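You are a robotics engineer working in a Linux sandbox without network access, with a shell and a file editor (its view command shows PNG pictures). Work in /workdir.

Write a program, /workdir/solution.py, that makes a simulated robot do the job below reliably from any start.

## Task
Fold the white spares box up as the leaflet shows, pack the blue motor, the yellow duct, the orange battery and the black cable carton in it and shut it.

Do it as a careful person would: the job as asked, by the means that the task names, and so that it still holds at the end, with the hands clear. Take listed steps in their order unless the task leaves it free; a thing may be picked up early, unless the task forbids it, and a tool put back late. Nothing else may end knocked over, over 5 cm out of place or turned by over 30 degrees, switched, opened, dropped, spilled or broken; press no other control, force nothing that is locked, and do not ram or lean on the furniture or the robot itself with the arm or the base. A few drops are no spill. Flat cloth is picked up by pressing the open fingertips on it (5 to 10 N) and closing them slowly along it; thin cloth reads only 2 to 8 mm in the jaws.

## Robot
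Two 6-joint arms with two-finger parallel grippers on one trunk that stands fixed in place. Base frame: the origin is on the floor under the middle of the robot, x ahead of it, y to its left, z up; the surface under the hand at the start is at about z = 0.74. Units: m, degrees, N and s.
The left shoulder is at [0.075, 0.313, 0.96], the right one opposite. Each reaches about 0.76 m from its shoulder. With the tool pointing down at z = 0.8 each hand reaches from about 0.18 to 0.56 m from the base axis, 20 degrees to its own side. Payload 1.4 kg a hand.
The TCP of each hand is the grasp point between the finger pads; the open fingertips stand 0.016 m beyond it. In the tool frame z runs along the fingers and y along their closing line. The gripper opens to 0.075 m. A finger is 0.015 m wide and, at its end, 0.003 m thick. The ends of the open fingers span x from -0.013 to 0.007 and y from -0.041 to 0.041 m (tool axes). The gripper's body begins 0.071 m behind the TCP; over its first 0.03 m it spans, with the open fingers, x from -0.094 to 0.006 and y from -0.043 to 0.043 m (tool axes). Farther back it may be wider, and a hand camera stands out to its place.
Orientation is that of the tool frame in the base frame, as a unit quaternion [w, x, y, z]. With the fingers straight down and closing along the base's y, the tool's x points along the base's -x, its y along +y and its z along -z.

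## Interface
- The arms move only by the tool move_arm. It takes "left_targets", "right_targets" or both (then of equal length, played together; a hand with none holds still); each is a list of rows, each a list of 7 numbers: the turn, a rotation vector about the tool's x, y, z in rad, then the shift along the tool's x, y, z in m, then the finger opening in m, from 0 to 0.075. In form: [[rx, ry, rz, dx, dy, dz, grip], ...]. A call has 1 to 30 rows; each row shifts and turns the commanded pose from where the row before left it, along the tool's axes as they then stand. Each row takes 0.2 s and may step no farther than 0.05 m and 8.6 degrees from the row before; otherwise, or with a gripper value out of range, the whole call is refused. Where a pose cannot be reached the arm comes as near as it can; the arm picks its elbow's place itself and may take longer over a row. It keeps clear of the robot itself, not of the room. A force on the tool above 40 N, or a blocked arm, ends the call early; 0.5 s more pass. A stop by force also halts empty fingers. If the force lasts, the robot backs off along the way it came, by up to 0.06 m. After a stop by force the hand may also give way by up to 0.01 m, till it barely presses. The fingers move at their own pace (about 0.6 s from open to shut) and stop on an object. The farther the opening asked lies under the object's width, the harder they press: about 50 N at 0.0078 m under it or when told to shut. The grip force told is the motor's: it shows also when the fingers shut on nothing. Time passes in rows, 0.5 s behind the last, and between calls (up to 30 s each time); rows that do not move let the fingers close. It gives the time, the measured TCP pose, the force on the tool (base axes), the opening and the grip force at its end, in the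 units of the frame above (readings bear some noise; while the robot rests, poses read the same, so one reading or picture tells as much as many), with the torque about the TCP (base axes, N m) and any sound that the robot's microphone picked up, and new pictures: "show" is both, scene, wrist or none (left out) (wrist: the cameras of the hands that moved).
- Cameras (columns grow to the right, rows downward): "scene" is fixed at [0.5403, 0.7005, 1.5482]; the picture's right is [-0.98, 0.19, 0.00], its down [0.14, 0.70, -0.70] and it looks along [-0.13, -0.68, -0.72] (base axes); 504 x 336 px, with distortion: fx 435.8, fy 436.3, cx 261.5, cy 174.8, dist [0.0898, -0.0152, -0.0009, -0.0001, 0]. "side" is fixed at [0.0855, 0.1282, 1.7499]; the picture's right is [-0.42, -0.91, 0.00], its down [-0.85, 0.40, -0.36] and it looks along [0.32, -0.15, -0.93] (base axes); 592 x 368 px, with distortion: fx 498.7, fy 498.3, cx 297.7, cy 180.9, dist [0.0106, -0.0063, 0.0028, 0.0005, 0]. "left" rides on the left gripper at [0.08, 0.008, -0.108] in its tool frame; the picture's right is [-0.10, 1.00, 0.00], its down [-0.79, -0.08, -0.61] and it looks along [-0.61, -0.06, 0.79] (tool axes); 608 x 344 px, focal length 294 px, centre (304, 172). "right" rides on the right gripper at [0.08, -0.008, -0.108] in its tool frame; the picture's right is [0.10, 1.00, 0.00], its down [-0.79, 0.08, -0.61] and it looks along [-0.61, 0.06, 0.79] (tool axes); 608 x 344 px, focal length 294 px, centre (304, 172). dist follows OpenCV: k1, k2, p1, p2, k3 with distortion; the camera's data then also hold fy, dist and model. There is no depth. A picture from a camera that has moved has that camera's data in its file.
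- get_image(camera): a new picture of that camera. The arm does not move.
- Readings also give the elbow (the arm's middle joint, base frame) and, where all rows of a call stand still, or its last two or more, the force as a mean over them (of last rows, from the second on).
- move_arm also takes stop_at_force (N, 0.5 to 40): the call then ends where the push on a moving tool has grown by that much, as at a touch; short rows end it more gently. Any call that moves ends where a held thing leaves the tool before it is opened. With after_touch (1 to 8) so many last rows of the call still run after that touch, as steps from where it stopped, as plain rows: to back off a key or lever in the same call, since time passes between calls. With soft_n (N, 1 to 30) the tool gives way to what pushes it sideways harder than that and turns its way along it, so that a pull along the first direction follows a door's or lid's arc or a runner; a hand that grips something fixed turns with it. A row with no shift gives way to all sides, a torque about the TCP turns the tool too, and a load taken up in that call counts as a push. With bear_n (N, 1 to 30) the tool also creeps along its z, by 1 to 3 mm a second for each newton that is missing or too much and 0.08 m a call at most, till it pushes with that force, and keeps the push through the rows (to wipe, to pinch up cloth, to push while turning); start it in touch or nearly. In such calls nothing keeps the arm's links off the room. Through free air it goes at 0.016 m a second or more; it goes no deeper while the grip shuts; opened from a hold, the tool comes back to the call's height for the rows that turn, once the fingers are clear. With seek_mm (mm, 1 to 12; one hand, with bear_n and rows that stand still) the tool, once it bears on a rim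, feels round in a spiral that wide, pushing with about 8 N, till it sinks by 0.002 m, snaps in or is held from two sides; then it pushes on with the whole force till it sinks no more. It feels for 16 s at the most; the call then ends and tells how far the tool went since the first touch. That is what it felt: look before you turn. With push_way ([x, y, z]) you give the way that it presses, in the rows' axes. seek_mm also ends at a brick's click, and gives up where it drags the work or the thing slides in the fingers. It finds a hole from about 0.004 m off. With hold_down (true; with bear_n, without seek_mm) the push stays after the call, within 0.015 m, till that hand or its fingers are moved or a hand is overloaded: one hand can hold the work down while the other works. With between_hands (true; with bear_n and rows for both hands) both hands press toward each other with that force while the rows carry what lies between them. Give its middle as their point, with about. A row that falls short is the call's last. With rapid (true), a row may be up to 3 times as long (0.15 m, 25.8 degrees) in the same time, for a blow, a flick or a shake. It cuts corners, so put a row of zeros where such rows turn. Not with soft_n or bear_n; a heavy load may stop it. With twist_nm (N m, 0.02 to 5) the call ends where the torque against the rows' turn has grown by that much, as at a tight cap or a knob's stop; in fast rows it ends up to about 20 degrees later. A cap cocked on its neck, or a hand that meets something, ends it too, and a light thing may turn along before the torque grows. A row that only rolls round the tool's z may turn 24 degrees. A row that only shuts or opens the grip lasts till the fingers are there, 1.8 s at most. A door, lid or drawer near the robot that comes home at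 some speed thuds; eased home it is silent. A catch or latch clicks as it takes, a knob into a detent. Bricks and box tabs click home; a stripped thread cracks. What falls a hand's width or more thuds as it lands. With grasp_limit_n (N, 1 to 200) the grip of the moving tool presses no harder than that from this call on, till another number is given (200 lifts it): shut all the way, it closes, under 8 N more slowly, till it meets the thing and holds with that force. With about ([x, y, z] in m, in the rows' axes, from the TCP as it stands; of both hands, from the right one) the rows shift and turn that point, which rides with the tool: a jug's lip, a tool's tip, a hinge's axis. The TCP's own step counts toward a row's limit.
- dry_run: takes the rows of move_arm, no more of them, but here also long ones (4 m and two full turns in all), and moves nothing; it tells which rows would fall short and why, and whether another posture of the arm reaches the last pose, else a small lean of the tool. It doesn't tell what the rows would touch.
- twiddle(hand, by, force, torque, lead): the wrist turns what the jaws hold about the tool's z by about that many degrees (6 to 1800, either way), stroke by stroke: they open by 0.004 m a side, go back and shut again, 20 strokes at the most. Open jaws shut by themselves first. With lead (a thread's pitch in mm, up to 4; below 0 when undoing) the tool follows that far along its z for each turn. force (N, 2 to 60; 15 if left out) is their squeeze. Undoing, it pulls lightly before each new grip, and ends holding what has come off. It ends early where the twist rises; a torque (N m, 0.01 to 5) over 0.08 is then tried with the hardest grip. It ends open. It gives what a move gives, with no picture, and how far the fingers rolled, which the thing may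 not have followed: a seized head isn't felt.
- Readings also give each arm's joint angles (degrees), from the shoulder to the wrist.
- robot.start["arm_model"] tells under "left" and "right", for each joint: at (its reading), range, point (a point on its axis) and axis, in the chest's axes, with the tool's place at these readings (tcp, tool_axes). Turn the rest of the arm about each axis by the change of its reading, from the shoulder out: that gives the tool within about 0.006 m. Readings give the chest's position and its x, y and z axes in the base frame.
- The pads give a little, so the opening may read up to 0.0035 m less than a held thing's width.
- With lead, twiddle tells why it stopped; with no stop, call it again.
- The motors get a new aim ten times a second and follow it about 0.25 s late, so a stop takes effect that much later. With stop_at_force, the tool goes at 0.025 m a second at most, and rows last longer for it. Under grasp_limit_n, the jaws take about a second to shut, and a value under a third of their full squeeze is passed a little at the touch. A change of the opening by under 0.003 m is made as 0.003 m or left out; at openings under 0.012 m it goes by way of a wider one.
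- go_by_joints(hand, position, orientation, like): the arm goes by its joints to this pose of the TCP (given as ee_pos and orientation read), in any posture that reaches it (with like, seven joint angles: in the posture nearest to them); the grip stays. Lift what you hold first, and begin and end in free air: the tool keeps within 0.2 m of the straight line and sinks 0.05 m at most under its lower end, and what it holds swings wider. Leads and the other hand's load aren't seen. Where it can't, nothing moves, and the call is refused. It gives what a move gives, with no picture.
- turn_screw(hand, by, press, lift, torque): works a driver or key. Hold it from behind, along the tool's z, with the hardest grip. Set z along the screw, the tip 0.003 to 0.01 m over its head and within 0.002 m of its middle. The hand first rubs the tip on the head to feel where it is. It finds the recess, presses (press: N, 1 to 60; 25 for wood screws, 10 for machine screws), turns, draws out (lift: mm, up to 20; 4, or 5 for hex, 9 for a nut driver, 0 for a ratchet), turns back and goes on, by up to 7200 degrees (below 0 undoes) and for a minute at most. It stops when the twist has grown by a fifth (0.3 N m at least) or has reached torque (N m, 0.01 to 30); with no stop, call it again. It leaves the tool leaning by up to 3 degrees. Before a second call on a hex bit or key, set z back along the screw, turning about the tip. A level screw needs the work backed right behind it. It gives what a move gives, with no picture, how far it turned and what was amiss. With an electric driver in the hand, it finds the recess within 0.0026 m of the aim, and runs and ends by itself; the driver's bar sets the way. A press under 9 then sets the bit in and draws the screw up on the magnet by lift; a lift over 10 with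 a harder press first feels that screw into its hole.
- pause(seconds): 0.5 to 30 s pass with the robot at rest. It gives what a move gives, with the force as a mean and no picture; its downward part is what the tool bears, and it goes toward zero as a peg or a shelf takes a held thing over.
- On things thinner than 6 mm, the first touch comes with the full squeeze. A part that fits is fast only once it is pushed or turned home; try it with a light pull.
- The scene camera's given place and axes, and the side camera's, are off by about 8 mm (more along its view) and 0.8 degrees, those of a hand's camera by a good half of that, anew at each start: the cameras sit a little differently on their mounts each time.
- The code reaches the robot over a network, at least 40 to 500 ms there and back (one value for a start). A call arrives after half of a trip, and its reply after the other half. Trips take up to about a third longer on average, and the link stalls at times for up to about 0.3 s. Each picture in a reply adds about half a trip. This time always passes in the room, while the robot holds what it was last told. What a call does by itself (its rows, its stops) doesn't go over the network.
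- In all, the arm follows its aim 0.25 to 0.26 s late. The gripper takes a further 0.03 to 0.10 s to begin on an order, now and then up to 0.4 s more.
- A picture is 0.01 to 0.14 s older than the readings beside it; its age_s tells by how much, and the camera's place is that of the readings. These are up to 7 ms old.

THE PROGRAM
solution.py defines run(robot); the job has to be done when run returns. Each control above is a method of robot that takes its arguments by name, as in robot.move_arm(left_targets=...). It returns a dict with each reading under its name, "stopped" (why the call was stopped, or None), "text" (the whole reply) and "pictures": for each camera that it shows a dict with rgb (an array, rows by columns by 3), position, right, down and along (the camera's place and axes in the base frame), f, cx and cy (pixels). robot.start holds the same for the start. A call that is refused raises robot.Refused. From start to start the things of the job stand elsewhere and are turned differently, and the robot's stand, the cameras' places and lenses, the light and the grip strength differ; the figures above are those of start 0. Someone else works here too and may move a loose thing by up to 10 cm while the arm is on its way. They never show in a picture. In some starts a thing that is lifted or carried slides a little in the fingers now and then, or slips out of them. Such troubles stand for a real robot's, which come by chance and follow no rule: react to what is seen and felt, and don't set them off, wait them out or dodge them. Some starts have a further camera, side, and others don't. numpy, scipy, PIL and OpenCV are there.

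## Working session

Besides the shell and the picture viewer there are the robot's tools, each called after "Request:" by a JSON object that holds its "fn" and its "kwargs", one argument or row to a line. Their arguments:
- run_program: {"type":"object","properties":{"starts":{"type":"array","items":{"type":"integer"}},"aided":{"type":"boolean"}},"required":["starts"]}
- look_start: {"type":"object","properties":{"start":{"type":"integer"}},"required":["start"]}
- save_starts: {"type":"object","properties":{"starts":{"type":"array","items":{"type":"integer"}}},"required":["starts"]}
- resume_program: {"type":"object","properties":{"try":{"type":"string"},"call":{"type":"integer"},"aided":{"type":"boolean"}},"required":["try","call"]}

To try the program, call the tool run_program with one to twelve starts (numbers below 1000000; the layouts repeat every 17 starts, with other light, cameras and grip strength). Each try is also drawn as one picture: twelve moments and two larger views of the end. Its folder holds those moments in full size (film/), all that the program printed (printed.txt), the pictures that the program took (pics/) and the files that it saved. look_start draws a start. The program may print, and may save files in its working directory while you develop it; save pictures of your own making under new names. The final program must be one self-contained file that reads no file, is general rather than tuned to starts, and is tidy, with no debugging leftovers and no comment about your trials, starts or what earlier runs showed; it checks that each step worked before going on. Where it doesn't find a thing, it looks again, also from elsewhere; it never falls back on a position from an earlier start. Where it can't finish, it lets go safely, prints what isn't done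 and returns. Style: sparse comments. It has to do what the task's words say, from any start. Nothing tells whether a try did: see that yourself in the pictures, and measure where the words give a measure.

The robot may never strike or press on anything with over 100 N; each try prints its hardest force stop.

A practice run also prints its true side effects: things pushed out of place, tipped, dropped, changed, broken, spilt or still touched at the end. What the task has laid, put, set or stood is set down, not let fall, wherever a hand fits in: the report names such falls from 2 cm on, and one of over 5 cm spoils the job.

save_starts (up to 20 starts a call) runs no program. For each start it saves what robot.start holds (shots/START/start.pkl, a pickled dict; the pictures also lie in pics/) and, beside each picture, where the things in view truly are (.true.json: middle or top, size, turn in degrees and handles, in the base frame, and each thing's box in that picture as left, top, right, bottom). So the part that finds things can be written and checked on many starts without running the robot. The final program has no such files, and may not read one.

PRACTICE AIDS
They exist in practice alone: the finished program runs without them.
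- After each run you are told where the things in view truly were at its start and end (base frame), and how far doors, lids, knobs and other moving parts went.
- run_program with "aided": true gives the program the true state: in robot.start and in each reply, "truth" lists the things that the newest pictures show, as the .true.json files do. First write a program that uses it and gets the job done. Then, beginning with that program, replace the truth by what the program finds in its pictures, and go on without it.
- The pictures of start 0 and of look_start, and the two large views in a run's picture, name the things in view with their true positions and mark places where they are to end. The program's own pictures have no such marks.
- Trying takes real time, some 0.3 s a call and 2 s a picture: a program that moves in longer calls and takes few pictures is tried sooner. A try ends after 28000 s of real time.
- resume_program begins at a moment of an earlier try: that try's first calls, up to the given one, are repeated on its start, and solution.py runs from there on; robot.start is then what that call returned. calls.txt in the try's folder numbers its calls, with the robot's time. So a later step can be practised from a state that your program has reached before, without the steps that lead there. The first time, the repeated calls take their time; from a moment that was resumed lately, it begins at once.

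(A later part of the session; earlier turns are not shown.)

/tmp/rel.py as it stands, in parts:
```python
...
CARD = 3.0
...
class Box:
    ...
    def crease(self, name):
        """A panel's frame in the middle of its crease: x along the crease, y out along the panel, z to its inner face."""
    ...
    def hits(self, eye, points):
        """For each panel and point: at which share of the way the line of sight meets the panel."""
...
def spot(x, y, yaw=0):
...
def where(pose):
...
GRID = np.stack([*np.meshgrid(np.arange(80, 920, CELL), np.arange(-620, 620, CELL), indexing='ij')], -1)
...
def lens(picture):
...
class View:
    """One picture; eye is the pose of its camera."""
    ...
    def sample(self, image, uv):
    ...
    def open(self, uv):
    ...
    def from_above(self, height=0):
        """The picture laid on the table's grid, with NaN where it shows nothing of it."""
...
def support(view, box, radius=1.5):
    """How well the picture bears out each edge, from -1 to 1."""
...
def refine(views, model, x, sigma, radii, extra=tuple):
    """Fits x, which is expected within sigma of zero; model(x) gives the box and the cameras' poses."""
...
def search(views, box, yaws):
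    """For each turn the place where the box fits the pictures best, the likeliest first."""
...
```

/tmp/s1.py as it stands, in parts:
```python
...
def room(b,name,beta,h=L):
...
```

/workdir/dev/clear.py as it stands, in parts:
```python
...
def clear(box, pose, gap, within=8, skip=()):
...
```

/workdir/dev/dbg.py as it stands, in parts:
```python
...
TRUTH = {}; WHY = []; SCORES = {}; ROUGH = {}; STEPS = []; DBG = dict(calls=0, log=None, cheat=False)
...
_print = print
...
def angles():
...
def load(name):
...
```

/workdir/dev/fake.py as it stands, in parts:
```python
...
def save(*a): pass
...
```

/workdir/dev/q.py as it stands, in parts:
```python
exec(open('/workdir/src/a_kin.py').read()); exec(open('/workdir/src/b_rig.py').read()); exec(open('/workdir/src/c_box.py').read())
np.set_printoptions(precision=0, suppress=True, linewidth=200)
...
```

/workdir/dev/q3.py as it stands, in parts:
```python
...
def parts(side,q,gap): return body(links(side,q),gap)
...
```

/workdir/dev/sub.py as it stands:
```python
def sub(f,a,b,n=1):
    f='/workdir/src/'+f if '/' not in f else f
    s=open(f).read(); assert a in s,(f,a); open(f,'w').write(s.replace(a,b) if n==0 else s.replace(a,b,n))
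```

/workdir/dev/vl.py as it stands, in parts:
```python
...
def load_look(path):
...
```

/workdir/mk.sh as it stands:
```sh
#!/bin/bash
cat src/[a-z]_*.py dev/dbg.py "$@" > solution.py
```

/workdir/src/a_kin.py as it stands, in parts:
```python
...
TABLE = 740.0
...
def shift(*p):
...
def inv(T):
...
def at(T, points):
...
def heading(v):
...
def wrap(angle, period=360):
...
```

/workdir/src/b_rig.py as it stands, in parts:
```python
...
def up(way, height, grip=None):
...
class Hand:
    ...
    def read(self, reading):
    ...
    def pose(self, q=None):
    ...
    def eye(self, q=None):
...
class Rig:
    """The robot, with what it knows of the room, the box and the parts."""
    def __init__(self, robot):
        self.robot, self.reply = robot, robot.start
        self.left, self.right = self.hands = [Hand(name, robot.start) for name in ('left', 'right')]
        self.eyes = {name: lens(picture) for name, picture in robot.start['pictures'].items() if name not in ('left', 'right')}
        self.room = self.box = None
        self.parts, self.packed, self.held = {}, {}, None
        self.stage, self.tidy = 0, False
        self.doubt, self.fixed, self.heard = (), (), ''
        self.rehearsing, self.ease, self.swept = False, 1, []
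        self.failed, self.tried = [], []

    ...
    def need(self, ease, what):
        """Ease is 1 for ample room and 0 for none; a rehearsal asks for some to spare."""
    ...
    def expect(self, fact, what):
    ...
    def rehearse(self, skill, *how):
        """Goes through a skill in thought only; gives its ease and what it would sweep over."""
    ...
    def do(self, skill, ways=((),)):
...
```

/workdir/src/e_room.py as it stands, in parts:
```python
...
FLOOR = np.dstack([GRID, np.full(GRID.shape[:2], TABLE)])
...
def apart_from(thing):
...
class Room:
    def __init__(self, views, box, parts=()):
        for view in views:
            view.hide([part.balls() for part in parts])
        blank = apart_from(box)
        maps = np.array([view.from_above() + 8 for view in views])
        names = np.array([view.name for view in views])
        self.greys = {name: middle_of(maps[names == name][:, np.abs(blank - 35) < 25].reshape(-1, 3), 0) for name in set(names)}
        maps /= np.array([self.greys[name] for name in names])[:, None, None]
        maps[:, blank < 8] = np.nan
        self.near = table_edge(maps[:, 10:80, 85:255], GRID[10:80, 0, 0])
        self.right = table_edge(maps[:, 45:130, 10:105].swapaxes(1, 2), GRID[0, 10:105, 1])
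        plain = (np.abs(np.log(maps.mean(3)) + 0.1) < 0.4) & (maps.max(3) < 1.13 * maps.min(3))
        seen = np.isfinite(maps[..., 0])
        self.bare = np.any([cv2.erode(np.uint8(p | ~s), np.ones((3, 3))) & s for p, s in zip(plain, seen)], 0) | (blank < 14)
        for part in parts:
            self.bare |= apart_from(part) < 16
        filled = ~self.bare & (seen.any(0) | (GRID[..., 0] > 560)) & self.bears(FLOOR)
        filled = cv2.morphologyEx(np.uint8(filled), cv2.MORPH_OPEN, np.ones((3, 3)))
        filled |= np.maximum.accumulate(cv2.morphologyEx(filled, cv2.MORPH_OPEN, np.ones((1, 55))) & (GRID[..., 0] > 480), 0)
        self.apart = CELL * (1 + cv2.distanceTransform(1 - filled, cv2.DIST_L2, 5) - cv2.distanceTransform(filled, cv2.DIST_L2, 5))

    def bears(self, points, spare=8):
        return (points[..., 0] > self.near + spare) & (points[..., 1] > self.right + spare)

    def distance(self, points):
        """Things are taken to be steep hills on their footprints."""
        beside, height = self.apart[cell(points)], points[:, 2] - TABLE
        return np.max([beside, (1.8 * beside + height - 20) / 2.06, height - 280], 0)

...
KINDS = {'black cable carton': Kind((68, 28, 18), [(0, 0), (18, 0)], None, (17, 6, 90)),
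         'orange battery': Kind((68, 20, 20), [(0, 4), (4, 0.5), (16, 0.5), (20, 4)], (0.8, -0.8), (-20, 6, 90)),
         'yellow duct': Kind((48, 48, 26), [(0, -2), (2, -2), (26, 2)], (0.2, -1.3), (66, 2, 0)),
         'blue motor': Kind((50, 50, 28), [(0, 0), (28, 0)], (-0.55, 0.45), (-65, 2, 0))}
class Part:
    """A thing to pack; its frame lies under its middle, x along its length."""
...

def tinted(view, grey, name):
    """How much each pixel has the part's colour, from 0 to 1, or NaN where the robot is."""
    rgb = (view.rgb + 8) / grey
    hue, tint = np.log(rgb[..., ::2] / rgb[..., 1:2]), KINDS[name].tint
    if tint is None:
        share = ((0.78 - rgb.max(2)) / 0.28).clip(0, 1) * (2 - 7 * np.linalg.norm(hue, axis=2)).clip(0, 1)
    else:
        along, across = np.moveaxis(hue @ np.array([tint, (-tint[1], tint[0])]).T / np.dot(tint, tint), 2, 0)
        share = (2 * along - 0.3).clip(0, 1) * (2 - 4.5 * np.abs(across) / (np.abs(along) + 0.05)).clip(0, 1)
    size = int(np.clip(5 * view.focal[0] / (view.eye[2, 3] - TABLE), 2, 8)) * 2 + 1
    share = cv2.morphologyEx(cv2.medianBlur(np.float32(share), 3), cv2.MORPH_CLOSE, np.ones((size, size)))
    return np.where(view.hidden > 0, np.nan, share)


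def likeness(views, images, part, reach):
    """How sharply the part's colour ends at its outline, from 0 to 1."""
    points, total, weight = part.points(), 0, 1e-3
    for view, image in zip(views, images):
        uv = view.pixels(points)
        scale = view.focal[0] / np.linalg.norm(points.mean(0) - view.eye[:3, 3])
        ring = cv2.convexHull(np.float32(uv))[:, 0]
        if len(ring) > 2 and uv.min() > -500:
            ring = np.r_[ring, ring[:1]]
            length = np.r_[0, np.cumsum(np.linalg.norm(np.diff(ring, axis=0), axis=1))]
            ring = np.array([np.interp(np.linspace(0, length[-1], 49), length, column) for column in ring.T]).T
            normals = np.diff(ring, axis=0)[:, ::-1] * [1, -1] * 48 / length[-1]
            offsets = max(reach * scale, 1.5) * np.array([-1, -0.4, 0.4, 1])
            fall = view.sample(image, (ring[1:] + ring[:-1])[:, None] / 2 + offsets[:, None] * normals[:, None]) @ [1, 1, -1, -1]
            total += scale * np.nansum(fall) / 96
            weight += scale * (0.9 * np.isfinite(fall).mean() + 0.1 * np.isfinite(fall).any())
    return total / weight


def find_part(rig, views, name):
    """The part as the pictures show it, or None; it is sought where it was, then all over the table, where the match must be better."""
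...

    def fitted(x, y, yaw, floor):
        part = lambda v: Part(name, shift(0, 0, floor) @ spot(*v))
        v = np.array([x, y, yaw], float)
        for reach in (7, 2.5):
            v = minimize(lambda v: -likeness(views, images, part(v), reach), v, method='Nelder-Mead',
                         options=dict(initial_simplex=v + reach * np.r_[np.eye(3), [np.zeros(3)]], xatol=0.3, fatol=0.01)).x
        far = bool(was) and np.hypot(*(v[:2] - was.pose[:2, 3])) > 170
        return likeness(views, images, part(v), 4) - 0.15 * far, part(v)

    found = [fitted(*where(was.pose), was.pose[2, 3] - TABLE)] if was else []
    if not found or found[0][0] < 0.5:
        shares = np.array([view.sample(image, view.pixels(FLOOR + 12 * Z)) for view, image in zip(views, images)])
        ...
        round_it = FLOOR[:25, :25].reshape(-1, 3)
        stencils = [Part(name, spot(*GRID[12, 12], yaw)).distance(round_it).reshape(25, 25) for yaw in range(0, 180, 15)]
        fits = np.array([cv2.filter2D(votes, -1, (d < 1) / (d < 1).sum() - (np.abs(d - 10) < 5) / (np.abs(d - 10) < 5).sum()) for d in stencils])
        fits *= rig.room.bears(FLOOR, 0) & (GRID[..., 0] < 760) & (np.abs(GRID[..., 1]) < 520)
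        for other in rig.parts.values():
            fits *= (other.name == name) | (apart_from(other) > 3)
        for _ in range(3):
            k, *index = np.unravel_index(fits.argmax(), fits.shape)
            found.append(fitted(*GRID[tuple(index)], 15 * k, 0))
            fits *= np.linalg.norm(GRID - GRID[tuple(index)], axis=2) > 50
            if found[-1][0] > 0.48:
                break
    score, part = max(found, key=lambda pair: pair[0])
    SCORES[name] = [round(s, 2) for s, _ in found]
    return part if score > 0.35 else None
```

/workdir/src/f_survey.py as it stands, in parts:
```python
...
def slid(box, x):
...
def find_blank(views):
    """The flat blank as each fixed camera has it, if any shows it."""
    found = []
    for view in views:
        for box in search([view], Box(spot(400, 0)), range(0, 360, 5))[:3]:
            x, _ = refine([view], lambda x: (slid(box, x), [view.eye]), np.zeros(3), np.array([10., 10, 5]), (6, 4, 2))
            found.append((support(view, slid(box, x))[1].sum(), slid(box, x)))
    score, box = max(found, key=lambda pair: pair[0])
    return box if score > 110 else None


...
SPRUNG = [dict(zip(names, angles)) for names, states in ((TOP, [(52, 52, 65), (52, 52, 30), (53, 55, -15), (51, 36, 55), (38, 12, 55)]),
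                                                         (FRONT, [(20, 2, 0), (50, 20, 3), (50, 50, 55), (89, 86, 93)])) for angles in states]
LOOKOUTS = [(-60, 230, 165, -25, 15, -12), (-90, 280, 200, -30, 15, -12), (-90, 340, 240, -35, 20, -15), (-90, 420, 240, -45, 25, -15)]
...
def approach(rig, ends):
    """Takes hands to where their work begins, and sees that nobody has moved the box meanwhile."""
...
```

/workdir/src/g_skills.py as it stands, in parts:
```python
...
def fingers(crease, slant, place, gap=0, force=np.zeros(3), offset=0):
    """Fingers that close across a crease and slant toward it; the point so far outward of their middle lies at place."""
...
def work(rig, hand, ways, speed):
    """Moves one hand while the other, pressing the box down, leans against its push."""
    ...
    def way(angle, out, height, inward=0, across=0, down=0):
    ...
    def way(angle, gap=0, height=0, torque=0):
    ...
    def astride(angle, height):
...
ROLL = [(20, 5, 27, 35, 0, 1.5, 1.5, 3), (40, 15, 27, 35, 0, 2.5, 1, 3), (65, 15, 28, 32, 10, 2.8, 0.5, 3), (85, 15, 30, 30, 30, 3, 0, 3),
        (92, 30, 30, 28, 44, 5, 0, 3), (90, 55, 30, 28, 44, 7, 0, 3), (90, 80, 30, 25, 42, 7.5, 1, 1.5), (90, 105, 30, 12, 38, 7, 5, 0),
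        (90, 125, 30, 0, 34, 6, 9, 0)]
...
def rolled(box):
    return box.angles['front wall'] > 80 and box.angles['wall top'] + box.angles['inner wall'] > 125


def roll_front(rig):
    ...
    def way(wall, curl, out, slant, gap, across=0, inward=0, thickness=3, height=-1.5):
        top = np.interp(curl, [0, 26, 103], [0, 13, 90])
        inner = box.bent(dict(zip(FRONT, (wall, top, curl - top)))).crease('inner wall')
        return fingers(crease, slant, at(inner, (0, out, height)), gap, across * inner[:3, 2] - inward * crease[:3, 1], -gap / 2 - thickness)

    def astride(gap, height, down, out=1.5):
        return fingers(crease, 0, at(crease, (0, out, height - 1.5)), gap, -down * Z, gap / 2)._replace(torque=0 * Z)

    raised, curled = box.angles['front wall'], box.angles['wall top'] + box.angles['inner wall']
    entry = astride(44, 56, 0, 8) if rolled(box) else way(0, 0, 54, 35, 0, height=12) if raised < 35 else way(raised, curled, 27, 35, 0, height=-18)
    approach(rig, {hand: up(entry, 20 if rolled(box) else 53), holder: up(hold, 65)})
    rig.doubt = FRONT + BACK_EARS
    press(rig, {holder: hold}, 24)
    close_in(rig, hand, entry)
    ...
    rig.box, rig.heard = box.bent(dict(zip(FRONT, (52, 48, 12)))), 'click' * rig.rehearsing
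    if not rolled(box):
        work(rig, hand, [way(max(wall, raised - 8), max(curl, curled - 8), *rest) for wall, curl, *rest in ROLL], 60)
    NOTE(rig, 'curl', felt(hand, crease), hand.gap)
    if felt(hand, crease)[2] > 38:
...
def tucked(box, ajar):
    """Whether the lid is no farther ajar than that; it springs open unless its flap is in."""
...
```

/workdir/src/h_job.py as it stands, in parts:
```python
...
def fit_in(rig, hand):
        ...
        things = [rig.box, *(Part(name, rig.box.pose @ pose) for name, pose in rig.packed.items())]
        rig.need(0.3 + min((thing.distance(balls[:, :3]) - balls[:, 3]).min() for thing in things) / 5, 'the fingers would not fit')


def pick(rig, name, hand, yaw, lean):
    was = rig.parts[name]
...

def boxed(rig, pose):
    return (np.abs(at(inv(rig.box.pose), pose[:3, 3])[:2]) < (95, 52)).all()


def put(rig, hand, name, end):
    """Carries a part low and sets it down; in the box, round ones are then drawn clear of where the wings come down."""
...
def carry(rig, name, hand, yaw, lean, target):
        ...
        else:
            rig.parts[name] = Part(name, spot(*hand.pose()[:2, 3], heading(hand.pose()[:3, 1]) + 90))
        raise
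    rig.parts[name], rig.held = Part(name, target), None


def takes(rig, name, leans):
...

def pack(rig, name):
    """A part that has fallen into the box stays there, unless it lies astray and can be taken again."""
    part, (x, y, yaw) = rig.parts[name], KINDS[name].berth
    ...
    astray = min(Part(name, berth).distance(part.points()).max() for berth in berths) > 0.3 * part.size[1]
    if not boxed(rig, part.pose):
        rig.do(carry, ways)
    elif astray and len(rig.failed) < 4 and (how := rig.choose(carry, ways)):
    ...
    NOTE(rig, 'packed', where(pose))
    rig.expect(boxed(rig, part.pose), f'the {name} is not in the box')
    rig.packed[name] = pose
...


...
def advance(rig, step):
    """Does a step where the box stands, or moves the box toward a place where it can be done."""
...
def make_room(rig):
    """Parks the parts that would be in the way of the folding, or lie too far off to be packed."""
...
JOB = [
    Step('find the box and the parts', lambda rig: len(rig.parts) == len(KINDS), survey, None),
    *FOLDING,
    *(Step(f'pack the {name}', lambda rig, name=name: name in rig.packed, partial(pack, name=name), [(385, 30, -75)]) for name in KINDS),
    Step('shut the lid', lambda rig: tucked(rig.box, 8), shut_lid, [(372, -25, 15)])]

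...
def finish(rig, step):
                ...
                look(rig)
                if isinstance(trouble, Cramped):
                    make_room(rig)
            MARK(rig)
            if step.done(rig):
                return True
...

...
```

```bash
cd /workdir; export OMP_NUM_THREADS=1 OPENBLAS_NUM_THREADS=1; ./mk.sh; cat > dev/h10.py <<'E'
exec(open('/workdir/dev/vl.py').read().split("\nif __name__")[0])
ims=[]
for f in sys.argv[1:]:
    rig,_=load(sorted(glob.glob(f'/workdir/runs/{f}/state_*'))[3])
    I=np.zeros(GRID.shape[:2]+(3,),np.uint8)+128
    I[rig.room.bare]=200; I[rig.room.apart<=0]=(0,0,200); I[~rig.room.bears(FLOOR,0)]=60
    I[apart_from(rig.box)<3]=255
    for p in rig.parts.values(): I[apart_from(p)<1]=(0,200,0)
    ims.append(cv2.resize(I[::-1,::-1],None,fx=2,fy=2,interpolation=0))
cv2.imwrite('/workdir/v/a.png',np.vstack([np.hstack(ims[i:i+2]) for i in range(0,len(ims),2)]))
E
python3 dev/h10.py 081_start90 080_start73; python3 - <<'E'
from PIL import Image
a=Image.open('/workdir/v/a.png'); b=[Image.open(f'/workdir/runs/081_start{s}/pics/'+sorted(f for f in __import__('os').listdir(f'/workdir/runs/081_start{s}/pics') if f.endswith('scene.png'))[k]) for s,k in ((90,1),(95,1))]
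W=Image.new('RGB',(a.width,a.height+b[0].height)); W.paste(a,(0,0)); W.paste(b[0],(0,a.height)); W.paste(b[1],(620,a.height)); W.save('/workdir/v/a.png')
E
```

```text
(no output)
```

View /workdir/v/a.png

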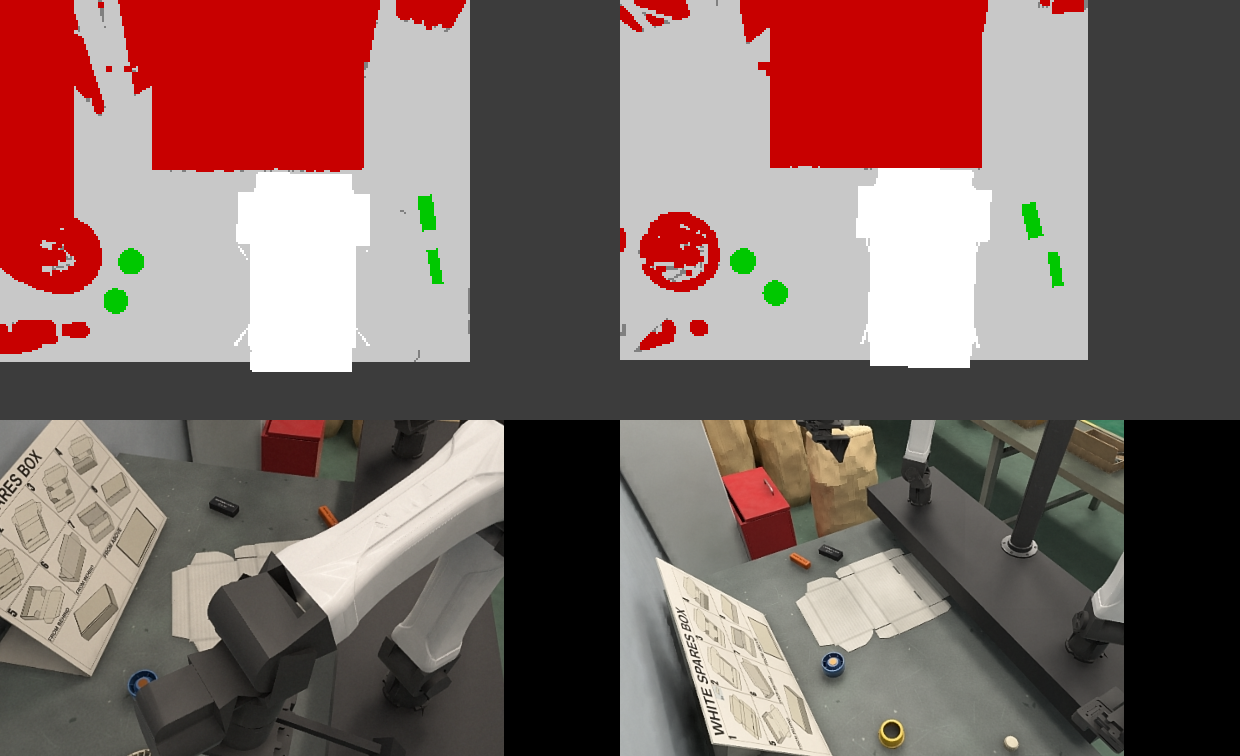

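```bash
cd /workdir; export OMP_NUM_THREADS=1 OPENBLAS_NUM_THREADS=1; cat > dev/h11.py <<'E'
exec(open('/workdir/dev/vl.py').read().split("\nif __name__")[0])
import collections
f=[f for f in sorted(glob.glob('/workdir/runs/081_start90/state_*')) if '00403' in f][0]
for more in (0,3,6,9):
    rig,_=load(f); rig.room.apart=rig.room.apart+more; WHY.clear(); rig.failed=[]; rig.tried=[]
    def go(rig):
        for _ in range(4):
            if not JOB[3].done(rig): advance(rig,JOB[3])
    _print(more, rig.rehearse(go)[0], collections.Counter(WHY).most_common(4), flush=True)
E
cat > dev/h12.py <<'E'
exec(open('/workdir/dev/vl.py').read().split("\nif __name__")[0])
import json
for n in range(17):
    start=pickle.load(open(f'/workdir/shots/{n}/start.pkl','rb'))
    class R: pass
    r=R(); r.start=start; rig=Rig(r)
    t=[t for f in glob.glob(f'/workdir/shots/{n}/pics/*.true.json') for t in json.load(open(f))['things'] if t['name']=='white spares box'][0]
    view=_view(rig,'scene',start['pictures']['scene']); out=[]
    for box in search([view], Box(spot(400, 0)), range(0, 360, 5))[:6]:
        x,_=refine([view], lambda x: (slid(box, x), [view.eye]), np.zeros(3), np.array([10., 10, 5]), (6, 4, 2))
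        m=support(view, slid(box, x))[1]; w=where(slid(box,x).pose)
        out.append(f"{m.sum():.0f}/{len(m)}{'*' if np.hypot(*(w[:2]-1000*np.array(t['centre'][:2])))<35 and abs(wrap(w[2]-t['yaw']))<8 else ''}")
    _print(n,*out,flush=True)
E
(python3 dev/h11.py > /tmp/h11.txt 2>&1 &) ; python3 dev/h12.py; sleep 20; cat /tmp/h11.txt
```

```text
0 263/264* 263/264* 263/264* 51/261 51/262 263/264*
1 279/292* 279/292* 279/292* 279/292* -39/261 28/294
2 181/182* 181/182* 181/182* -17/190* -38/211 -28/194
3 252/261* 252/261* 252/261* 52/263 59/261 61/263
4 213/232* 214/232* 213/232* 50/234 44/235 51/235
5 223/238* 223/238* 52/235 222/238* 24/223 51/236
6 265/265* 265/265* 265/265* 49/265 55/263 55/265
7 232/232* 232/232* 232/232* 68/227 232/232* 46/229
8 158/169* 158/171* 153/171* 134/176* -31/168 158/170*
9 175/175* 69/178 175/175* 72/178 175/175* 70/178
10 191/191* 191/191* 191/191* 191/191* 14/197 189/191*
11 198/233* 199/233* 198/233* 199/233* -78/269 -88/268
12 118/119* 118/119* 118/119* 57/118 58/119 24/123*
13 156/159* 156/159* 46/170 156/159* 1/172 156/159*
14 207/211* 207/211* 50/210 207/211* 48/212 51/210
15 259/260* 259/260* 259/260* 60/260 57/260 63/260
16 101/112* 57/105 101/112* 101/112* 55/96 56/107
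0 0 [('the box would touch something', 1280), ('an arm would come too near something', 522), ('there is no room to fold ears', 249), ('the left hand cannot reach so far', 227)]
```

```bash
cd /workdir; export OMP_NUM_THREADS=1 OPENBLAS_NUM_THREADS=1; ls runs/081_start95 runs/081_start95/pics | head -20; cat > dev/h13.py <<'E'
exec(open('/workdir/dev/vl.py').read().split("\nif __name__")[0])
import json
from PIL import Image
start=pickle.load(open(f'/workdir/shots/10/start.pkl','rb'))
class R: pass
r=R(); r.start=start; rig=Rig(r); ims=[]
for f in sorted(glob.glob('/workdir/runs/081_start95/pics/*scene.png'))[:3]:
    pic=json.load(open(f[:-3]+'json')); pic['rgb']=np.array(Image.open(f).convert('RGB'))
    view=View('scene',pic,lens(pic)); out=[]
    for box in search([view], Box(spot(400, 0)), range(0, 360, 5))[:6]:
        w0=where(box.pose)
        x,_=refine([view], lambda x: (slid(box, x), [view.eye]), np.zeros(3), np.array([10., 10, 5]), (6, 4, 2))
        m=support(view, slid(box, x))[1]; w=where(slid(box,x).pose)
        out.append(f"{m.sum():.0f}/{len(m)} {w0} {w}")
    _print(f,*out,sep='\n',flush=True)
    ims.append(np.uint8(np.nan_to_num(view.from_above(CARD)))[::-1,::-1,::-1])
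cv2.imwrite('/workdir/v/a.png',cv2.resize(np.hstack(ims[:2]),None,fx=2,fy=2))
E
python3 dev/h13.py; cat /tmp/h11.txt
```

```text
runs/081_start95:
calls.txt
film
film.png
log.txt
pics
printed.txt
solution.py

runs/081_start95/pics:
000_left.json
000_left.png
000_right.json
000_right.png
000_scene.json
000_scene.png
000_side.json
000_side.png
002_scene.json
002_scene.png
/workdir/runs/081_start95/pics/000_scene.png
186/259 [ 256. -116.  -90.] [ 257.1 -112.2  -91. ]
186/259 [ 264. -108.  -95.] [ 257.1 -112.1  -91.1]
186/259 [ 272. -120.  -85.] [ 257.1 -112.2  -91. ]
15/259 [ 288. -116. -100.] [ 288.3 -120.4 -100.2]
11/263 [ 352. -112.   95.] [ 350.2 -108.6   92.8]
8/262 [ 348. -116.   90.] [ 347.9 -112.6   89.3]
/workdir/runs/081_start95/pics/002_scene.png
186/259 [ 256. -116.  -90.] [ 257.1 -112.2  -91. ]
186/259 [ 264. -108.  -95.] [ 257.1 -112.2  -91. ]
186/259 [ 272. -120.  -85.] [ 257.1 -112.3  -91. ]
66/260 [ 284. -112. -100.] [ 278.5 -113.6  -93. ]
56/260 [ 288. -112.  -80.] [ 278.7 -109.4  -87.9]
4/259 [ 284. -112. -105.] [ 286.2 -120.3 -101.3]
/workdir/runs/081_start95/pics/004_scene.png
186/259 [ 256. -116.  -90.] [ 257.  -112.2  -91. ]
186/259 [ 264. -108.  -95.] [ 257.1 -112.2  -91. ]
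186/259 [ 272. -120.  -85.] [ 257.1 -112.3  -91. ]
70/260 [ 280. -112. -100.] [ 277.1 -113.2  -92.1]
56/260 [ 288. -112.  -80.] [ 279.  -109.5  -87.9]
13/259 [ 284. -112. -105.] [ 286.4 -120.  -101.1]
0 0 [('the box would touch something', 1280), ('an arm would come too near something', 522), ('there is no room to fold ears', 249), ('the left hand cannot reach so far', 227)]
3 0.2727272727272727 [('the box would touch something', 189), ('an arm would come too near something', 39), ('the left hand cannot reach so far', 16), ('there is no room to fold ears', 9)]
6 0.42857142857142855 [('the box would touch something', 152), ('an arm would come too near something', 28), ('the left hand cannot reach so far', 12), ('there is no room to fold ears', 6)]
9 0.6 [('the box would touch something', 129), ('an arm would come too near something', 19), ('the left hand cannot reach so far', 10), ('the right hand cannot reach so far', 3)]
```

```bash
cd /workdir; export OMP_NUM_THREADS=1 OPENBLAS_NUM_THREADS=1; cp -r src bak/src_0240; cat > /tmp/e1.py <<'E'
exec(open('/workdir/dev/sub.py').read())
# sprung front wall
sub('g_skills.py', """    return box.angles['front wall'] > 80 and box.angles['wall top'] + box.angles['inner wall'] > 125
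""", """    \"\"\"Unless its tabs hold it, the front wall springs back.\"\"\"
    return box.angles['front wall'] > 80
""")
sub('g_skills.py', """    raised, curled = box.angles['front wall'], box.angles['wall top'] + box.angles['inner wall']
    entry = astride(44, 56, 0, 8) if rolled(box) else way(0, 0, 54, 35, 0, height=12) if raised < 35 else way(raised, curled, 27, 35, 0, height=-18)
    approach(rig, {hand: up(entry, 20 if rolled(box) else 53), holder: up(hold, 65)})
""", """    def outside(out, height, slant, inward=0):
        return fingers(crease, slant, at(crease, (0, out, height)), 44, -inward * crease[:3, 1], 22)

    raised, curled = box.angles['front wall'], box.angles['wall top'] + box.angles['inner wall']
    ways = [way(max(wall, raised - 8), max(curl, curled - 8), *rest) for wall, curl, *rest in ROLL]
    if rolled(box):
        entry, ways = astride(44, 56, 0, 8), []
    elif raised < 35:
        entry = way(0, 0, 54, 35, 0, height=12)
    elif curled < 60:
        entry = way(raised, curled, 27, 35, 0, height=-18)
    else:  # sprung back, the inner wall lies on the ears till the front wall is pushed upright
        entry = outside(52, 22, 38)
        ways = [outside(28, 22, 38, 2), outside(12, 27, 34, 7), outside(1.5, 28, 28, 10)] + [way(*row) for row in ROLL[-2:]]
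    approach(rig, {hand: up(entry, 20 if rolled(box) else 53), holder: up(hold, 65)})
""")
sub('g_skills.py', """    if not rolled(box):
        work(rig, hand, [way(max(wall, raised - 8), max(curl, curled - 8), *rest) for wall, curl, *rest in ROLL], 60)
""", """    if ways:
        work(rig, hand, ways, 60)
""")
sub('f_survey.py', "(50, 50, 55), (89", "(48, 56, 62), (89")
# blank
sub('f_survey.py', """            found.append((support(view, slid(box, x))[1].sum(), slid(box, x)))
    score, box = max(found, key=lambda pair: pair[0])
    return box if score > 110 else None
""", """            marks = support(view, slid(box, x))[1]
            if marks.sum() > min(110, 20 + 0.55 * len(marks)):
                found.append((marks.sum(), slid(box, x)))
    return max(found, key=lambda pair: pair[0])[1] if found else None
""")
# room margin
sub('e_room.py', """cv2.distanceTransform(filled, cv2.DIST_L2, 5))

""", """cv2.distanceTransform(filled, cv2.DIST_L2, 5))
        self.margin = 9

    def narrow(self):
        \"\"\"Gives up a little of the room that is kept round things.\"\"\"
        if self.margin:
            self.margin, self.apart = self.margin - 3, self.apart + 3

""")
sub('h_job.py', """                if isinstance(trouble, Cramped):
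                    make_room(rig)
""", """                if isinstance(trouble, Cramped):
                    rig.room.narrow()
                    make_room(rig)
""")
sub('h_job.py', "tucked(rig.box, 8), shut_lid", "tucked(rig.box, 6), shut_lid")
# parts in the box
sub('e_room.py', '''def likeness(views, images, part, reach):
    """How sharply the part's colour ends at its outline, from 0 to 1."""''', '''def likeness(views, images, part, reach, box=None):
    """How sharply the part's colour ends at its outline, from 0 to 1, where the box does not hide it."""''')
sub('e_room.py', """        ring = cv2.convexHull(np.float32(uv))[:, 0]
        if len(ring) > 2 and uv.min() > -500:
            ring = np.r_[ring, ring[:1]]
            length = np.r_[0, np.cumsum(np.linalg.norm(np.diff(ring, axis=0), axis=1))]
            ring = np.array([np.interp(np.linspace(0, length[-1], 49), length, column) for column in ring.T]).T
            normals = np.diff(ring, axis=0)[:, ::-1] * [1, -1] * 48 / length[-1]
            offsets = max(reach * scale, 1.5) * np.array([-1, -0.4, 0.4, 1])
            fall = view.sample(image, (ring[1:] + ring[:-1])[:, None] / 2 + offsets[:, None] * normals[:, None]) @ [1, 1, -1, -1]
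""", """        ring = np.c_[uv, points][cv2.convexHull(np.float32(uv), returnPoints=False)[:, 0]]
        if len(ring) > 2 and uv.min() > -500:
            ring = np.r_[ring, ring[:1]]
            length = np.r_[0, np.cumsum(np.linalg.norm(np.diff(ring[:, :2], axis=0), axis=1))]
            ring = np.array([np.interp(np.linspace(0, length[-1], 49), length, column) for column in ring.T]).T
            middles, normals = (ring[1:] + ring[:-1]) / 2, np.diff(ring, axis=0)[:, 1::-1] * [1, -1] * 48 / length[-1]
            offsets = max(reach * scale, 1.5) * np.array([-1, -0.4, 0.4, 1])
            fall = view.sample(image, middles[:, None, :2] + offsets[:, None] * normals[:, None]) @ [1, 1, -1, -1]
            if box:
                fall[box.hits(view.eye[:3, 3], middles[:, 2:]).min(0) < 0.985] = np.nan
""")
sub('e_room.py', """    def fitted(x, y, yaw, floor):
        part = lambda v: Part(name, shift(0, 0, floor) @ spot(*v))
        v = np.array([x, y, yaw], float)
        for reach in (7, 2.5):
            v = minimize(lambda v: -likeness(views, images, part(v), reach), v, method='Nelder-Mead',
                         options=dict(initial_simplex=v + reach * np.r_[np.eye(3), [np.zeros(3)]], xatol=0.3, fatol=0.01)).x
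        far = bool(was) and np.hypot(*(v[:2] - was.pose[:2, 3])) > 170
        return likeness(views, images, part(v), 4) - 0.15 * far, part(v)

    found = [fitted(*where(was.pose), was.pose[2, 3] - TABLE)] if was else []
""", """    def fitted(place, floor, box=None):
        part = lambda v: Part(name, shift(0, 0, floor) @ spot(*v))
        v = np.array(place, float)
        for reach in (7, 2.5):
            v = minimize(lambda v: -likeness(views, images, part(v), reach, box), v, method='Nelder-Mead',
                         options=dict(initial_simplex=v + reach * np.r_[np.eye(3), [np.zeros(3)]], xatol=0.3, fatol=0.01)).x
        far = bool(was) and np.hypot(*(v[:2] - was.pose[:2, 3])) > 170
        return likeness(views, images, part(v), 4, box) - 0.15 * far, part(v)

    def near(place, floor=0):
        if not boxed(rig, spot(*place), 12):
            return fitted(place, 0)
        floors = (CARD, 12, 22) if name in rig.fallen else (CARD,)
        return max((fitted(place, floor, rig.box) for floor in floors), key=lambda pair: pair[0] - 0.002 * pair[1].pose[2, 3])

    found = [near(where(was.pose))] if was else []
""")
sub('e_room.py', "def near(place, floor=0):", "def near(place):")
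sub('e_room.py', "found.append(fitted(*GRID[tuple(index)], 15 * k, 0))", "found.append(near((*GRID[tuple(index)], 15 * k)))")
sub('h_job.py', """def boxed(rig, pose):
    return (np.abs(at(inv(rig.box.pose), pose[:3, 3])[:2]) < (95, 52)).all()


""", "")
sub('e_room.py', """def tinted(view""", """def boxed(rig, pose, spare=0):
    return (np.abs(at(inv(rig.box.pose), pose[:3, 3])[:2]) - spare < (95, 52)).all()


def tinted(view""")
sub('b_rig.py', "self.parts, self.packed, self.held = {}, {}, None", "self.parts, self.packed, self.held, self.fallen = {}, {}, None, set()")
sub('h_job.py', """            rig.parts[name] = Part(name, spot(*hand.pose()[:2, 3], heading(hand.pose()[:3, 1]) + 90))
        raise
    rig.parts[name], rig.held = Part(name, target), None
""", """            rig.parts[name] = Part(name, spot(*hand.pose()[:2, 3], heading(hand.pose()[:3, 1]) + 90))
            rig.fallen = rig.fallen | {name}
        raise
    rig.parts[name], rig.held, rig.fallen = Part(name, target), None, rig.fallen - {name}
""")
sub('h_job.py', """/ 5, 'the fingers would not fit')
""", """/ 5, 'the fingers would not fit')
        sides = {boxed(rig, hand.pose() @ shift(0, y, 0), 6) for y in (-hand.gap / 2, hand.gap / 2)}
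        rig.need(len(sides) == 1, 'a wall would be between the fingers')
""")
E
python3 /tmp/e1.py; ./mk.sh; cat > dev/h14.py <<'E'
exec(open('/workdir/dev/vl.py').read().split("\nif __name__")[0])
from multiprocessing import Pool
def one(f):
    rig,views,guess,box,true=load_look(f); rig.box=box; out=[]
    if rig.stage<10: return out
    for name in KINDS:
        t=TRUTH.get(name)
        if not t: continue
        c=at(rig.gauge,1000*np.array(t['centre']))
        if not boxed(rig,spot(*c[:2]),12) or (name in rig.packed)!=PACKED: continue
        if name in rig.packed: rig.parts[name]=Part(name,rig.box.pose@rig.packed[name])
        rig.fallen=set() if PACKED else {name}
        t0=_time.process_time(); p=find_part(rig,views,name)
        out.append(f"{f.split('runs/')[1][:26]} {name.split()[-1]:8} {[float(s) for s in SCORES[name]]} true {at(inv(rig.box.pose),c)-(0,0,KINDS[name].size[2]/2)} tilt {t.get('tilt')} "+(f"err {p.pose[:2,3]-c[:2]} z {p.pose[2,3]-TABLE:.0f} yaw {0 if p.round else wrap(where(p.pose)[2]-t['yaw'],180):.0f}" if p else 'NONE')+f' {_time.process_time()-t0:.1f}s')
    return out
PACKED=sys.argv[1]=='packed'
fs=[f for g in sys.argv[2:] for f in sorted(glob.glob(f'/workdir/runs/{g}'))]
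with Pool(2) as P:
    for r in P.imap(one,fs):
        for l in r: _print(l,flush=True)
E
timeout 400 python3 dev/h14.py loose '081_start97/look_01[0-3]*' '081_start100/look_01[1-3]*' '081_start85/look_01[2-4]*' '081_start87/look_010*' '081_start9[168]/look_01*' | cut -c1-170
```

```text
081_start97/look_01156.5.p battery  [0.31, 0.31, 0.32, 0.3] true [-17.9 -22.5  27. ] tilt 90 NONE 1.2s
081_start97/look_01210.3.p motor    [0.43, 0.11, 0.12, 0.44] true [-48.1  -3.9  14. ] tilt 90 err [1.4 1.1] z 22 yaw 0 1.4s
081_start97/look_01225.0.p motor    [0.34, 0.13, 0.11, 0.05] true [-49.4  -3.9  14. ] tilt 90 NONE 1.3s
081_start97/look_01239.7.p motor    [0.41, 0.29, 0.13, 0.05] true [-48.3  -3.4  14. ] tilt 90 err [0.8 1. ] z 22 yaw 0 1.4s
081_start97/look_01257.9.p motor    [0.06, 0.34, 0.06, 0.36] true [-48.5  -2.   14. ] tilt 90 err [ 5.4 -8.5] z 12 yaw 0 1.3s
081_start97/look_01271.9.p motor    [0.39, 0.09, 0.14, 0.35] true [-48.5  -2.5  14. ] tilt 90 err [ 12.5 -22.2] z 3 yaw 0 1.3s
081_start97/look_01284.1.p motor    [0.38, 0.37, 0.12, 0.35] true [-49.3  -2.2  14. ] tilt 90 err [  9.  -16.8] z 3 yaw 0 1.3s
081_start97/look_01296.3.p motor    [0.39, 0.09, 0.06, 0.39] true [-49.   -2.3  14. ] tilt 90 err [  8.7 -17.9] z 3 yaw 0 1.3s
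081_start97/look_01317.2.p motor    [0.09, 0.1, 0.07, 0.05] true [-48.1  -4.5  14. ] tilt 90 NONE 1.1s
081_start97/look_01329.8.p motor    [0.44, 0.09, 0.05, 0.06] true [-48.2  -4.7  14. ] tilt 90 err [2.2 1.7] z 22 yaw 0 1.2s
081_start97/look_01342.5.p motor    [0.45, 0.1, 0.04, 0.05] true [-49.   -4.3  14. ] tilt 90 err [ 0.9 -0.3] z 22 yaw 0 1.2s
081_start97/look_01355.0.p motor    [0.46, 0.09, 0.13, 0.02] true [-48.7  -4.5  14. ] tilt 90 err [1.5 1.3] z 22 yaw 0 1.1s
081_start97/look_01377.5.p motor    [0.33, 0.34, 0.08, 0.04] true [-51.6  -4.   14. ] tilt 90 NONE 1.3s
081_start97/look_01390.9.p motor    [0.33, 0.31, 0.11, 0.04] true [-51.4  -4.   14. ] tilt 90 NONE 1.4s
081_start100/look_01166.3. battery  [0.69] true [21.7 -1.4 21. ] tilt 0 err [ 2.5 -0.4] z 22 yaw -2 0.3s
081_start100/look_01206.0. duct     [0.28, 0.27, 0.15, 0.04] true [70.2  0.9 17. ] tilt 41 NONE 1.0s
081_start100/look_01225.4. duct     [0.29, 0.29, 0.15, 0.03] true [70.   1.9 17. ] tilt 41 NONE 0.9s
081_start100/look_01245.2. duct     [0.27, 0.28, 0.15, 0.04] true [69.9  2.1 17. ] tilt 41 NONE 0.8s
081_start100/look_01274.4. duct     [0.41, 0.41, 0.09, -0.14] true [69.4  0.1  3. ] tilt 0 err [1.3 1.4] z 3 yaw 0 1.0s
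081_start100/look_01295.0. duct     [0.41, 0.41, 0.23, -0.15] true [69.4  0.8  3. ] tilt 0 err [1.6 1.2] z 3 yaw 0 0.8s
081_start100/look_01320.0. duct     [0.4, 0.41, 0.22, -0.15] true [69.7  0.2  3. ] tilt 0 err [1.1 1.6] z 3 yaw 0 0.9s
081_start100/look_01344.5. duct     [0.41, 0.41, 0.09, -0.15] true [69.3  0.3  3. ] tilt 0 err [1.2 1.1] z 3 yaw 0 0.9s
081_start100/look_01375.5. duct     [0.4, 0.41, 0.09, -0.15] true [69.2 -1.   3. ] tilt 0 err [1.9 0.4] z 3 yaw 0 0.9s
081_start100/look_01395.7. duct     [0.41, 0.41, 0.41, -0.15] true [69.9 -0.3  3. ] tilt 0 err [1.9 1.8] z 3 yaw 0 1.1s
081_start85/look_01254.9.p motor    [0.41, 0.09, 0.08, 0.41] true [-50.5   0.2  14. ] tilt 90 err [2.4 0. ] z 22 yaw 0 1.3s
081_start85/look_01277.1.p motor    [0.42, 0.23, 0.07, 0.42] true [-49.1   0.7  14. ] tilt 90 err [1.7 1.4] z 22 yaw 0 1.3s
081_start85/look_01305.3.p motor    [0.39, 0.09, 0.06, 0.4] true [-50.5   0.4  14. ] tilt 90 err [2.8 0.1] z 22 yaw 0 1.3s
081_start85/look_01339.2.p motor    [0.2, 0.08, 0.18, 0.35] true [-49.9  -2.9  14. ] tilt 90 err [ 3.5 -2.2] z 22 yaw 0 1.0s
081_start85/look_01346.9.p motor    [0.25, 0.16, 0.05, 0.35] true [-48.7  -3.2  14. ] tilt 90 err [ 3.8 -2.1] z 22 yaw 0 1.1s
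081_start85/look_01382.2.p motor    [0.34, 0.36, 0.21, 0.2] true [-50.1  -2.8  14. ] tilt 90 err [1.9 1.9] z 22 yaw 0 1.0s
081_start85/look_01389.8.p motor    [0.3, 0.06, 0.06, 0.31] true [-48.1  -8.7  14. ] tilt 90 NONE 1.1s
081_start87/look_01034.0.p duct     [0.44, 0.44, 0.08, -0.15] true [69.3 -4.2  3. ] tilt 0 err [ 1.  -1.5] z 3 yaw 0 0.8s
081_start87/look_01050.2.p duct     [0.43, 0.43, 0.08, 0.44] true [70.5 -3.3  3. ] tilt 0 err [ 0.2 -1. ] z 3 yaw 0 1.1s
081_start98/look_01001.6.p carton   [0.71] true [60.2 13.2  3. ] tilt 0 err [ 1.4 -1.1] z 3 yaw 1 0.3s
081_start98/look_01050.7.p battery  [0.84] true [21.2 -3.6 21. ] tilt 0 err [0.1 0.8] z 22 yaw 1 0.3s
```

```bash
cd /workdir; export OMP_NUM_THREADS=1 OPENBLAS_NUM_THREADS=1; cat > dev/h15.py <<'E'
exec(open('/workdir/dev/vl.py').read().split("\nif __name__")[0])
from multiprocessing import Pool
_lik=likeness
def one(f):
    global likeness
    rig,views,guess,box,true=load_look(f); rig.box=box; out=[]; rig.fallen=set()
    if rig.stage<11 or box.angles['back wall']>60: return out
    for name in rig.packed:
        t=TRUTH.get(name)
        if not t: continue
        c=at(rig.gauge,1000*np.array(t['centre'])); row=[name.split()[-1]]
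        for use in (0,1):
            likeness=_lik if use else (lambda v,i,p,r,b=None:_lik(v,i,p,r))
            rig.parts[name]=Part(name,rig.box.pose@shift(3,-3,0)@rig.packed[name])
            p=find_part(rig,views,name); row+=[max(SCORES[name]), np.hypot(*(p.pose[:2,3]-c[:2])) if p else 99]
        del rig.parts[name]; out.append(row)
    return out
fs=[f for g in sys.argv[1:] for f in sorted(glob.glob(f'/workdir/runs/{g}'))[-8:]]
with Pool(2) as P: rows=[r for o in P.imap(one,fs) for r in o]
for n in ('carton','battery','duct','motor'):
    a=np.array([r[1:] for r in rows if r[0]==n],float); np.set_printoptions(precision=2)
    _print(n,len(a),'min',a.min(0),'med',np.median(a,0),'max',a.max(0))
E
timeout 500 python3 dev/h15.py $(for s in 69 70 71 73 74 75 76 77 78 79 83 84; do echo "080_start$s/look_*"; done)
```

```text
carton 13 min [0.34 0.42 0.42 0.3 ] med [0.4  1.48 0.48 1.5 ] max [ 0.52 99.    0.62  3.4 ]
battery 13 min [0.34 1.64 0.37 1.69] med [0.42 2.68 0.5  2.56] max [ 0.53 99.    0.55  3.47]
duct 12 min [0.38 0.28 0.46 0.64] med [0.41 1.81 0.5  1.76] max [0.53 4.23 0.6  4.13]
motor 12 min [0.29 1.77 0.37 0.91] med [ 0.34 99.    0.43  1.99] max [ 0.37 99.    0.48  3.29]
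```

```bash
cd /workdir; export OMP_NUM_THREADS=1 OPENBLAS_NUM_THREADS=1; cat > /tmp/e2.py <<'E'
exec(open('/workdir/dev/sub.py').read())
sub('h_job.py', """def pack(rig, name):
""", """def stowed(rig, part):
    return boxed(rig, part.pose) and part.pose[2, 3] < TABLE + 5


def pack(rig, name):
""")
sub('h_job.py', """    if not boxed(rig, part.pose):
        rig.do(carry, ways)""", """    if not stowed(rig, part):
        rig.do(carry, ways)""")
sub('h_job.py', """rig.expect(boxed(rig, part.pose), f'the {name} is not in the box')""", """rig.expect(stowed(rig, part), f"the {name} does not lie on the box's floor")""")
E
python3 /tmp/e2.py; cat > dev/r1.py <<'E'
DBG['stop'] = 6; DBG['most'] = 5
_RES = RESUMED
def RESUMED(robot):
    rig = _RES(robot); rig.fallen = getattr(rig, 'fallen', set()); rig.room.margin = getattr(rig.room, 'margin', 9)
    return rig
E
./mk.sh dev/r1.py; ls runs/081_start89 | grep state_006; grep -n -B1 -A1 ' 652.4 s' runs/081_start89/calls.txt;  ls runs/081_start99 | grep state_006; grep -n -B1 -A1 ' 619.2 s' runs/081_start99/calls.txt; grep -n 'berths = ' src/h_job.py; cat mk.sh
```

```text
state_00652.4_47104.pkl
337-337 650.8 s move_arm
338:338 652.4 s pause
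339-339 652.9 s get_image
state_00619.2_47386.pkl
state_00665.1_47513.pkl
418-418 618.1 s move_arm
419:419 619.2 s pause
420-420 619.3 s get_image
110:    berths = [rig.box.pose @ shift(x, y, CARD) @ turn(Z, yaw + more) for more in turns for x in ends]
#!/bin/bash
cat src/[a-z]_*.py dev/dbg.py "$@" > solution.py
```

Request:
{"fn": "resume_program", "kwargs": {
  "try": "081_start89",
  "call": 338,
  "aided": true
}}

```text
start 89: the program ran to its end; ended at 709 s after 33 calls; force stops 0; side effects: none; picture: runs/082_start89/film.png
truly, at the start (base frame, m): white spares box middle [0.444, -0.065, 0.741], turned -107.0 degrees; blue motor middle [0.565, 0.163, 0.754], turned 112.0 degrees; white spares box inside top [0.445, -0.065, 0.743], turned -107.0 degrees; yellow duct middle [0.453, 0.17, 0.753], turned -113.0 degrees; orange battery middle [0.469, -0.282, 0.75], turned 101.0 degrees; black cable carton middle [0.638, -0.285, 0.749], turned -123.0 degrees; white spares box right front ear middle [0.33, -0.157, 0.741], turned to -0.0 degrees (shut 90.0, open 0.0); white spares box right side middle [0.408, -0.181, 0.741], turned to 0.0 degrees (shut 90.0, open 0.0); guard ring nut middle [0.41, 0.435, 0.746], turned -90.0 degrees; desk fan motor middle [0.41, 0.52, 0.778], turned -90.0 degrees; spinner nut middle [0.415, 0.355, 0.749], turned -90.0 degrees; white spares box right back ear middle [0.483, -0.204, 0.741], turned to 0.0 degrees (shut 90.0, open 0.0); white spares box front wall middle [0.368, -0.041, 0.741], turned to -0.0 degrees (shut 90.0, open 0.0); white spares box wall top middle [0.345, -0.034, 0.741], turned to -0.0 degrees (shut 90.0, open 0.0); white spares box inner wall middle [0.322, -0.027, 0.741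], turned to 0.0 degrees (shut 90.0, open 0.0); white spares box back wall middle [0.52, -0.088, 0.741], turned to -0.0 degrees (shut 90.0, open 0.0)
truly, at the end (base frame, m): white spares box middle [0.43, 0.012, 0.741], turned -28.0 degrees; blue motor middle [0.331, 0.322, 0.754], turned 132.0 degrees; white spares box inside top [0.431, 0.014, 0.743], turned -28.0 degrees; yellow duct middle [0.332, 0.482, 0.753], turned -63.0 degrees; orange battery middle [0.469, -0.282, 0.75], turned 101.0 degrees; black cable carton middle [0.638, -0.285, 0.749], turned -123.0 degrees; white spares box left lid wing middle [0.404, 0.203, 0.742], turned to 1.1 degrees (shut 90.0, open 0.0); spinner nut middle [0.415, 0.355, 0.749], turned -90.0 degrees; white spares box left back ear middle [0.386, 0.097, 0.762], turned to 94.1 degrees (shut 90.0, open 0.0); white spares box wall top middle [0.404, -0.037, 0.782], turned to 94.4 degrees (shut 90.0, open 0.0); white spares box right front ear middle [0.471, -0.072, 0.762], turned to 89.5 degrees (shut 90.0, open 0.0); white spares box front wall middle [0.402, -0.04, 0.762], turned to 89.3 degrees (shut 90.0, open 0.0); white spares box lid middle [0.502, 0.149, 0.742], turned to -0.0 degrees (shut 90.0, open 0.0); white spares box left side middle [0.34, 0.06, 0.762], turned to 90.0 degrees (shut 90.0, open 0.0); white spares box lid flap middle [0.535, 0.211, 0.742], turned to -0.0 degrees (shut 90.0, open 0.0); white spares box inner wall middle [0.405, -0.034, 0.762], turned to 84.6 degrees (shut 90.0, open 0.0)
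truly, parts that move: white spares box right front ear turns from 90 (shut) to 0 (open) degrees: -0 at the start, -74.2 to 158.5 on the way, 89.5 at the end; white spares box right side turns from 90 (shut) to 0 (open) degrees: 0 at the start, -0.1 to 159.4 on the way, 90.2 at the end; white spares box right back ear turns from 90 (shut) to 0 (open) degrees: 0 at the start, -74.1 to 168.6 on the way, 94.2 at the end; white spares box front wall turns from 90 (shut) to 0 (open) degrees: -0 at the start, -0.1 to 90.8 on the way, 89.3 at the end; white spares box wall top turns from 90 (shut) to 0 (open) degrees: -0 at the start, -0 to 98.5 on the way, 94.4 at the end; white spares box inner wall turns from 90 (shut) to 0 (open) degrees: 0 at the start, 0 to 109.4 on the way, 84.6 at the end; white spares box back wall turns from 90 (shut) to 0 (open) degrees: -0 at the start, -0.3 to 8.1 on the way, 0 at the end; white spares box left front ear turns from 90 (shut) to 0 (open) degrees: -0 at the start, -73 to 157.3 on the way, 89.5 at the end
debug stop
```

```bash
cd /workdir; ls runs | tail -2; cat runs/082*/log.txt | cut -c1-200
```

```text
081_start99
082_start89
== 652.4 stage 5 roll in the front wall | cpu 1
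  652.4 roll in the front wall 0.79
  663.7 pressed [-3.3  2.2 -1.4]
  667.5 scoop [ 1.8 33.4 34.5]
  671.8 curl [  0.3 -11.5  14.1] 34.6
  675.5 down [-1.  -8.9  3.2]
  679.7 squeezed [-0.2 -0.9  3.6] 8.4
  684.9 light [  0.7 -57.6  18.9] 9.1
  ! 687.1 heard: click, click
  687.1 latch [  1.8 -59.2  16.9] 9.4
  697.9 pressed [-0.6 -6.2 -1.4]
  706.5 look [432.2  15.2 -27.6] share 0.82 off [-0.4  1.1  0.2] LB 95/94 RB 96/94? WT 89/94 IW 90/85
== 706.5 stage 6 raise the lid | cpu 4
>> debug stop
```

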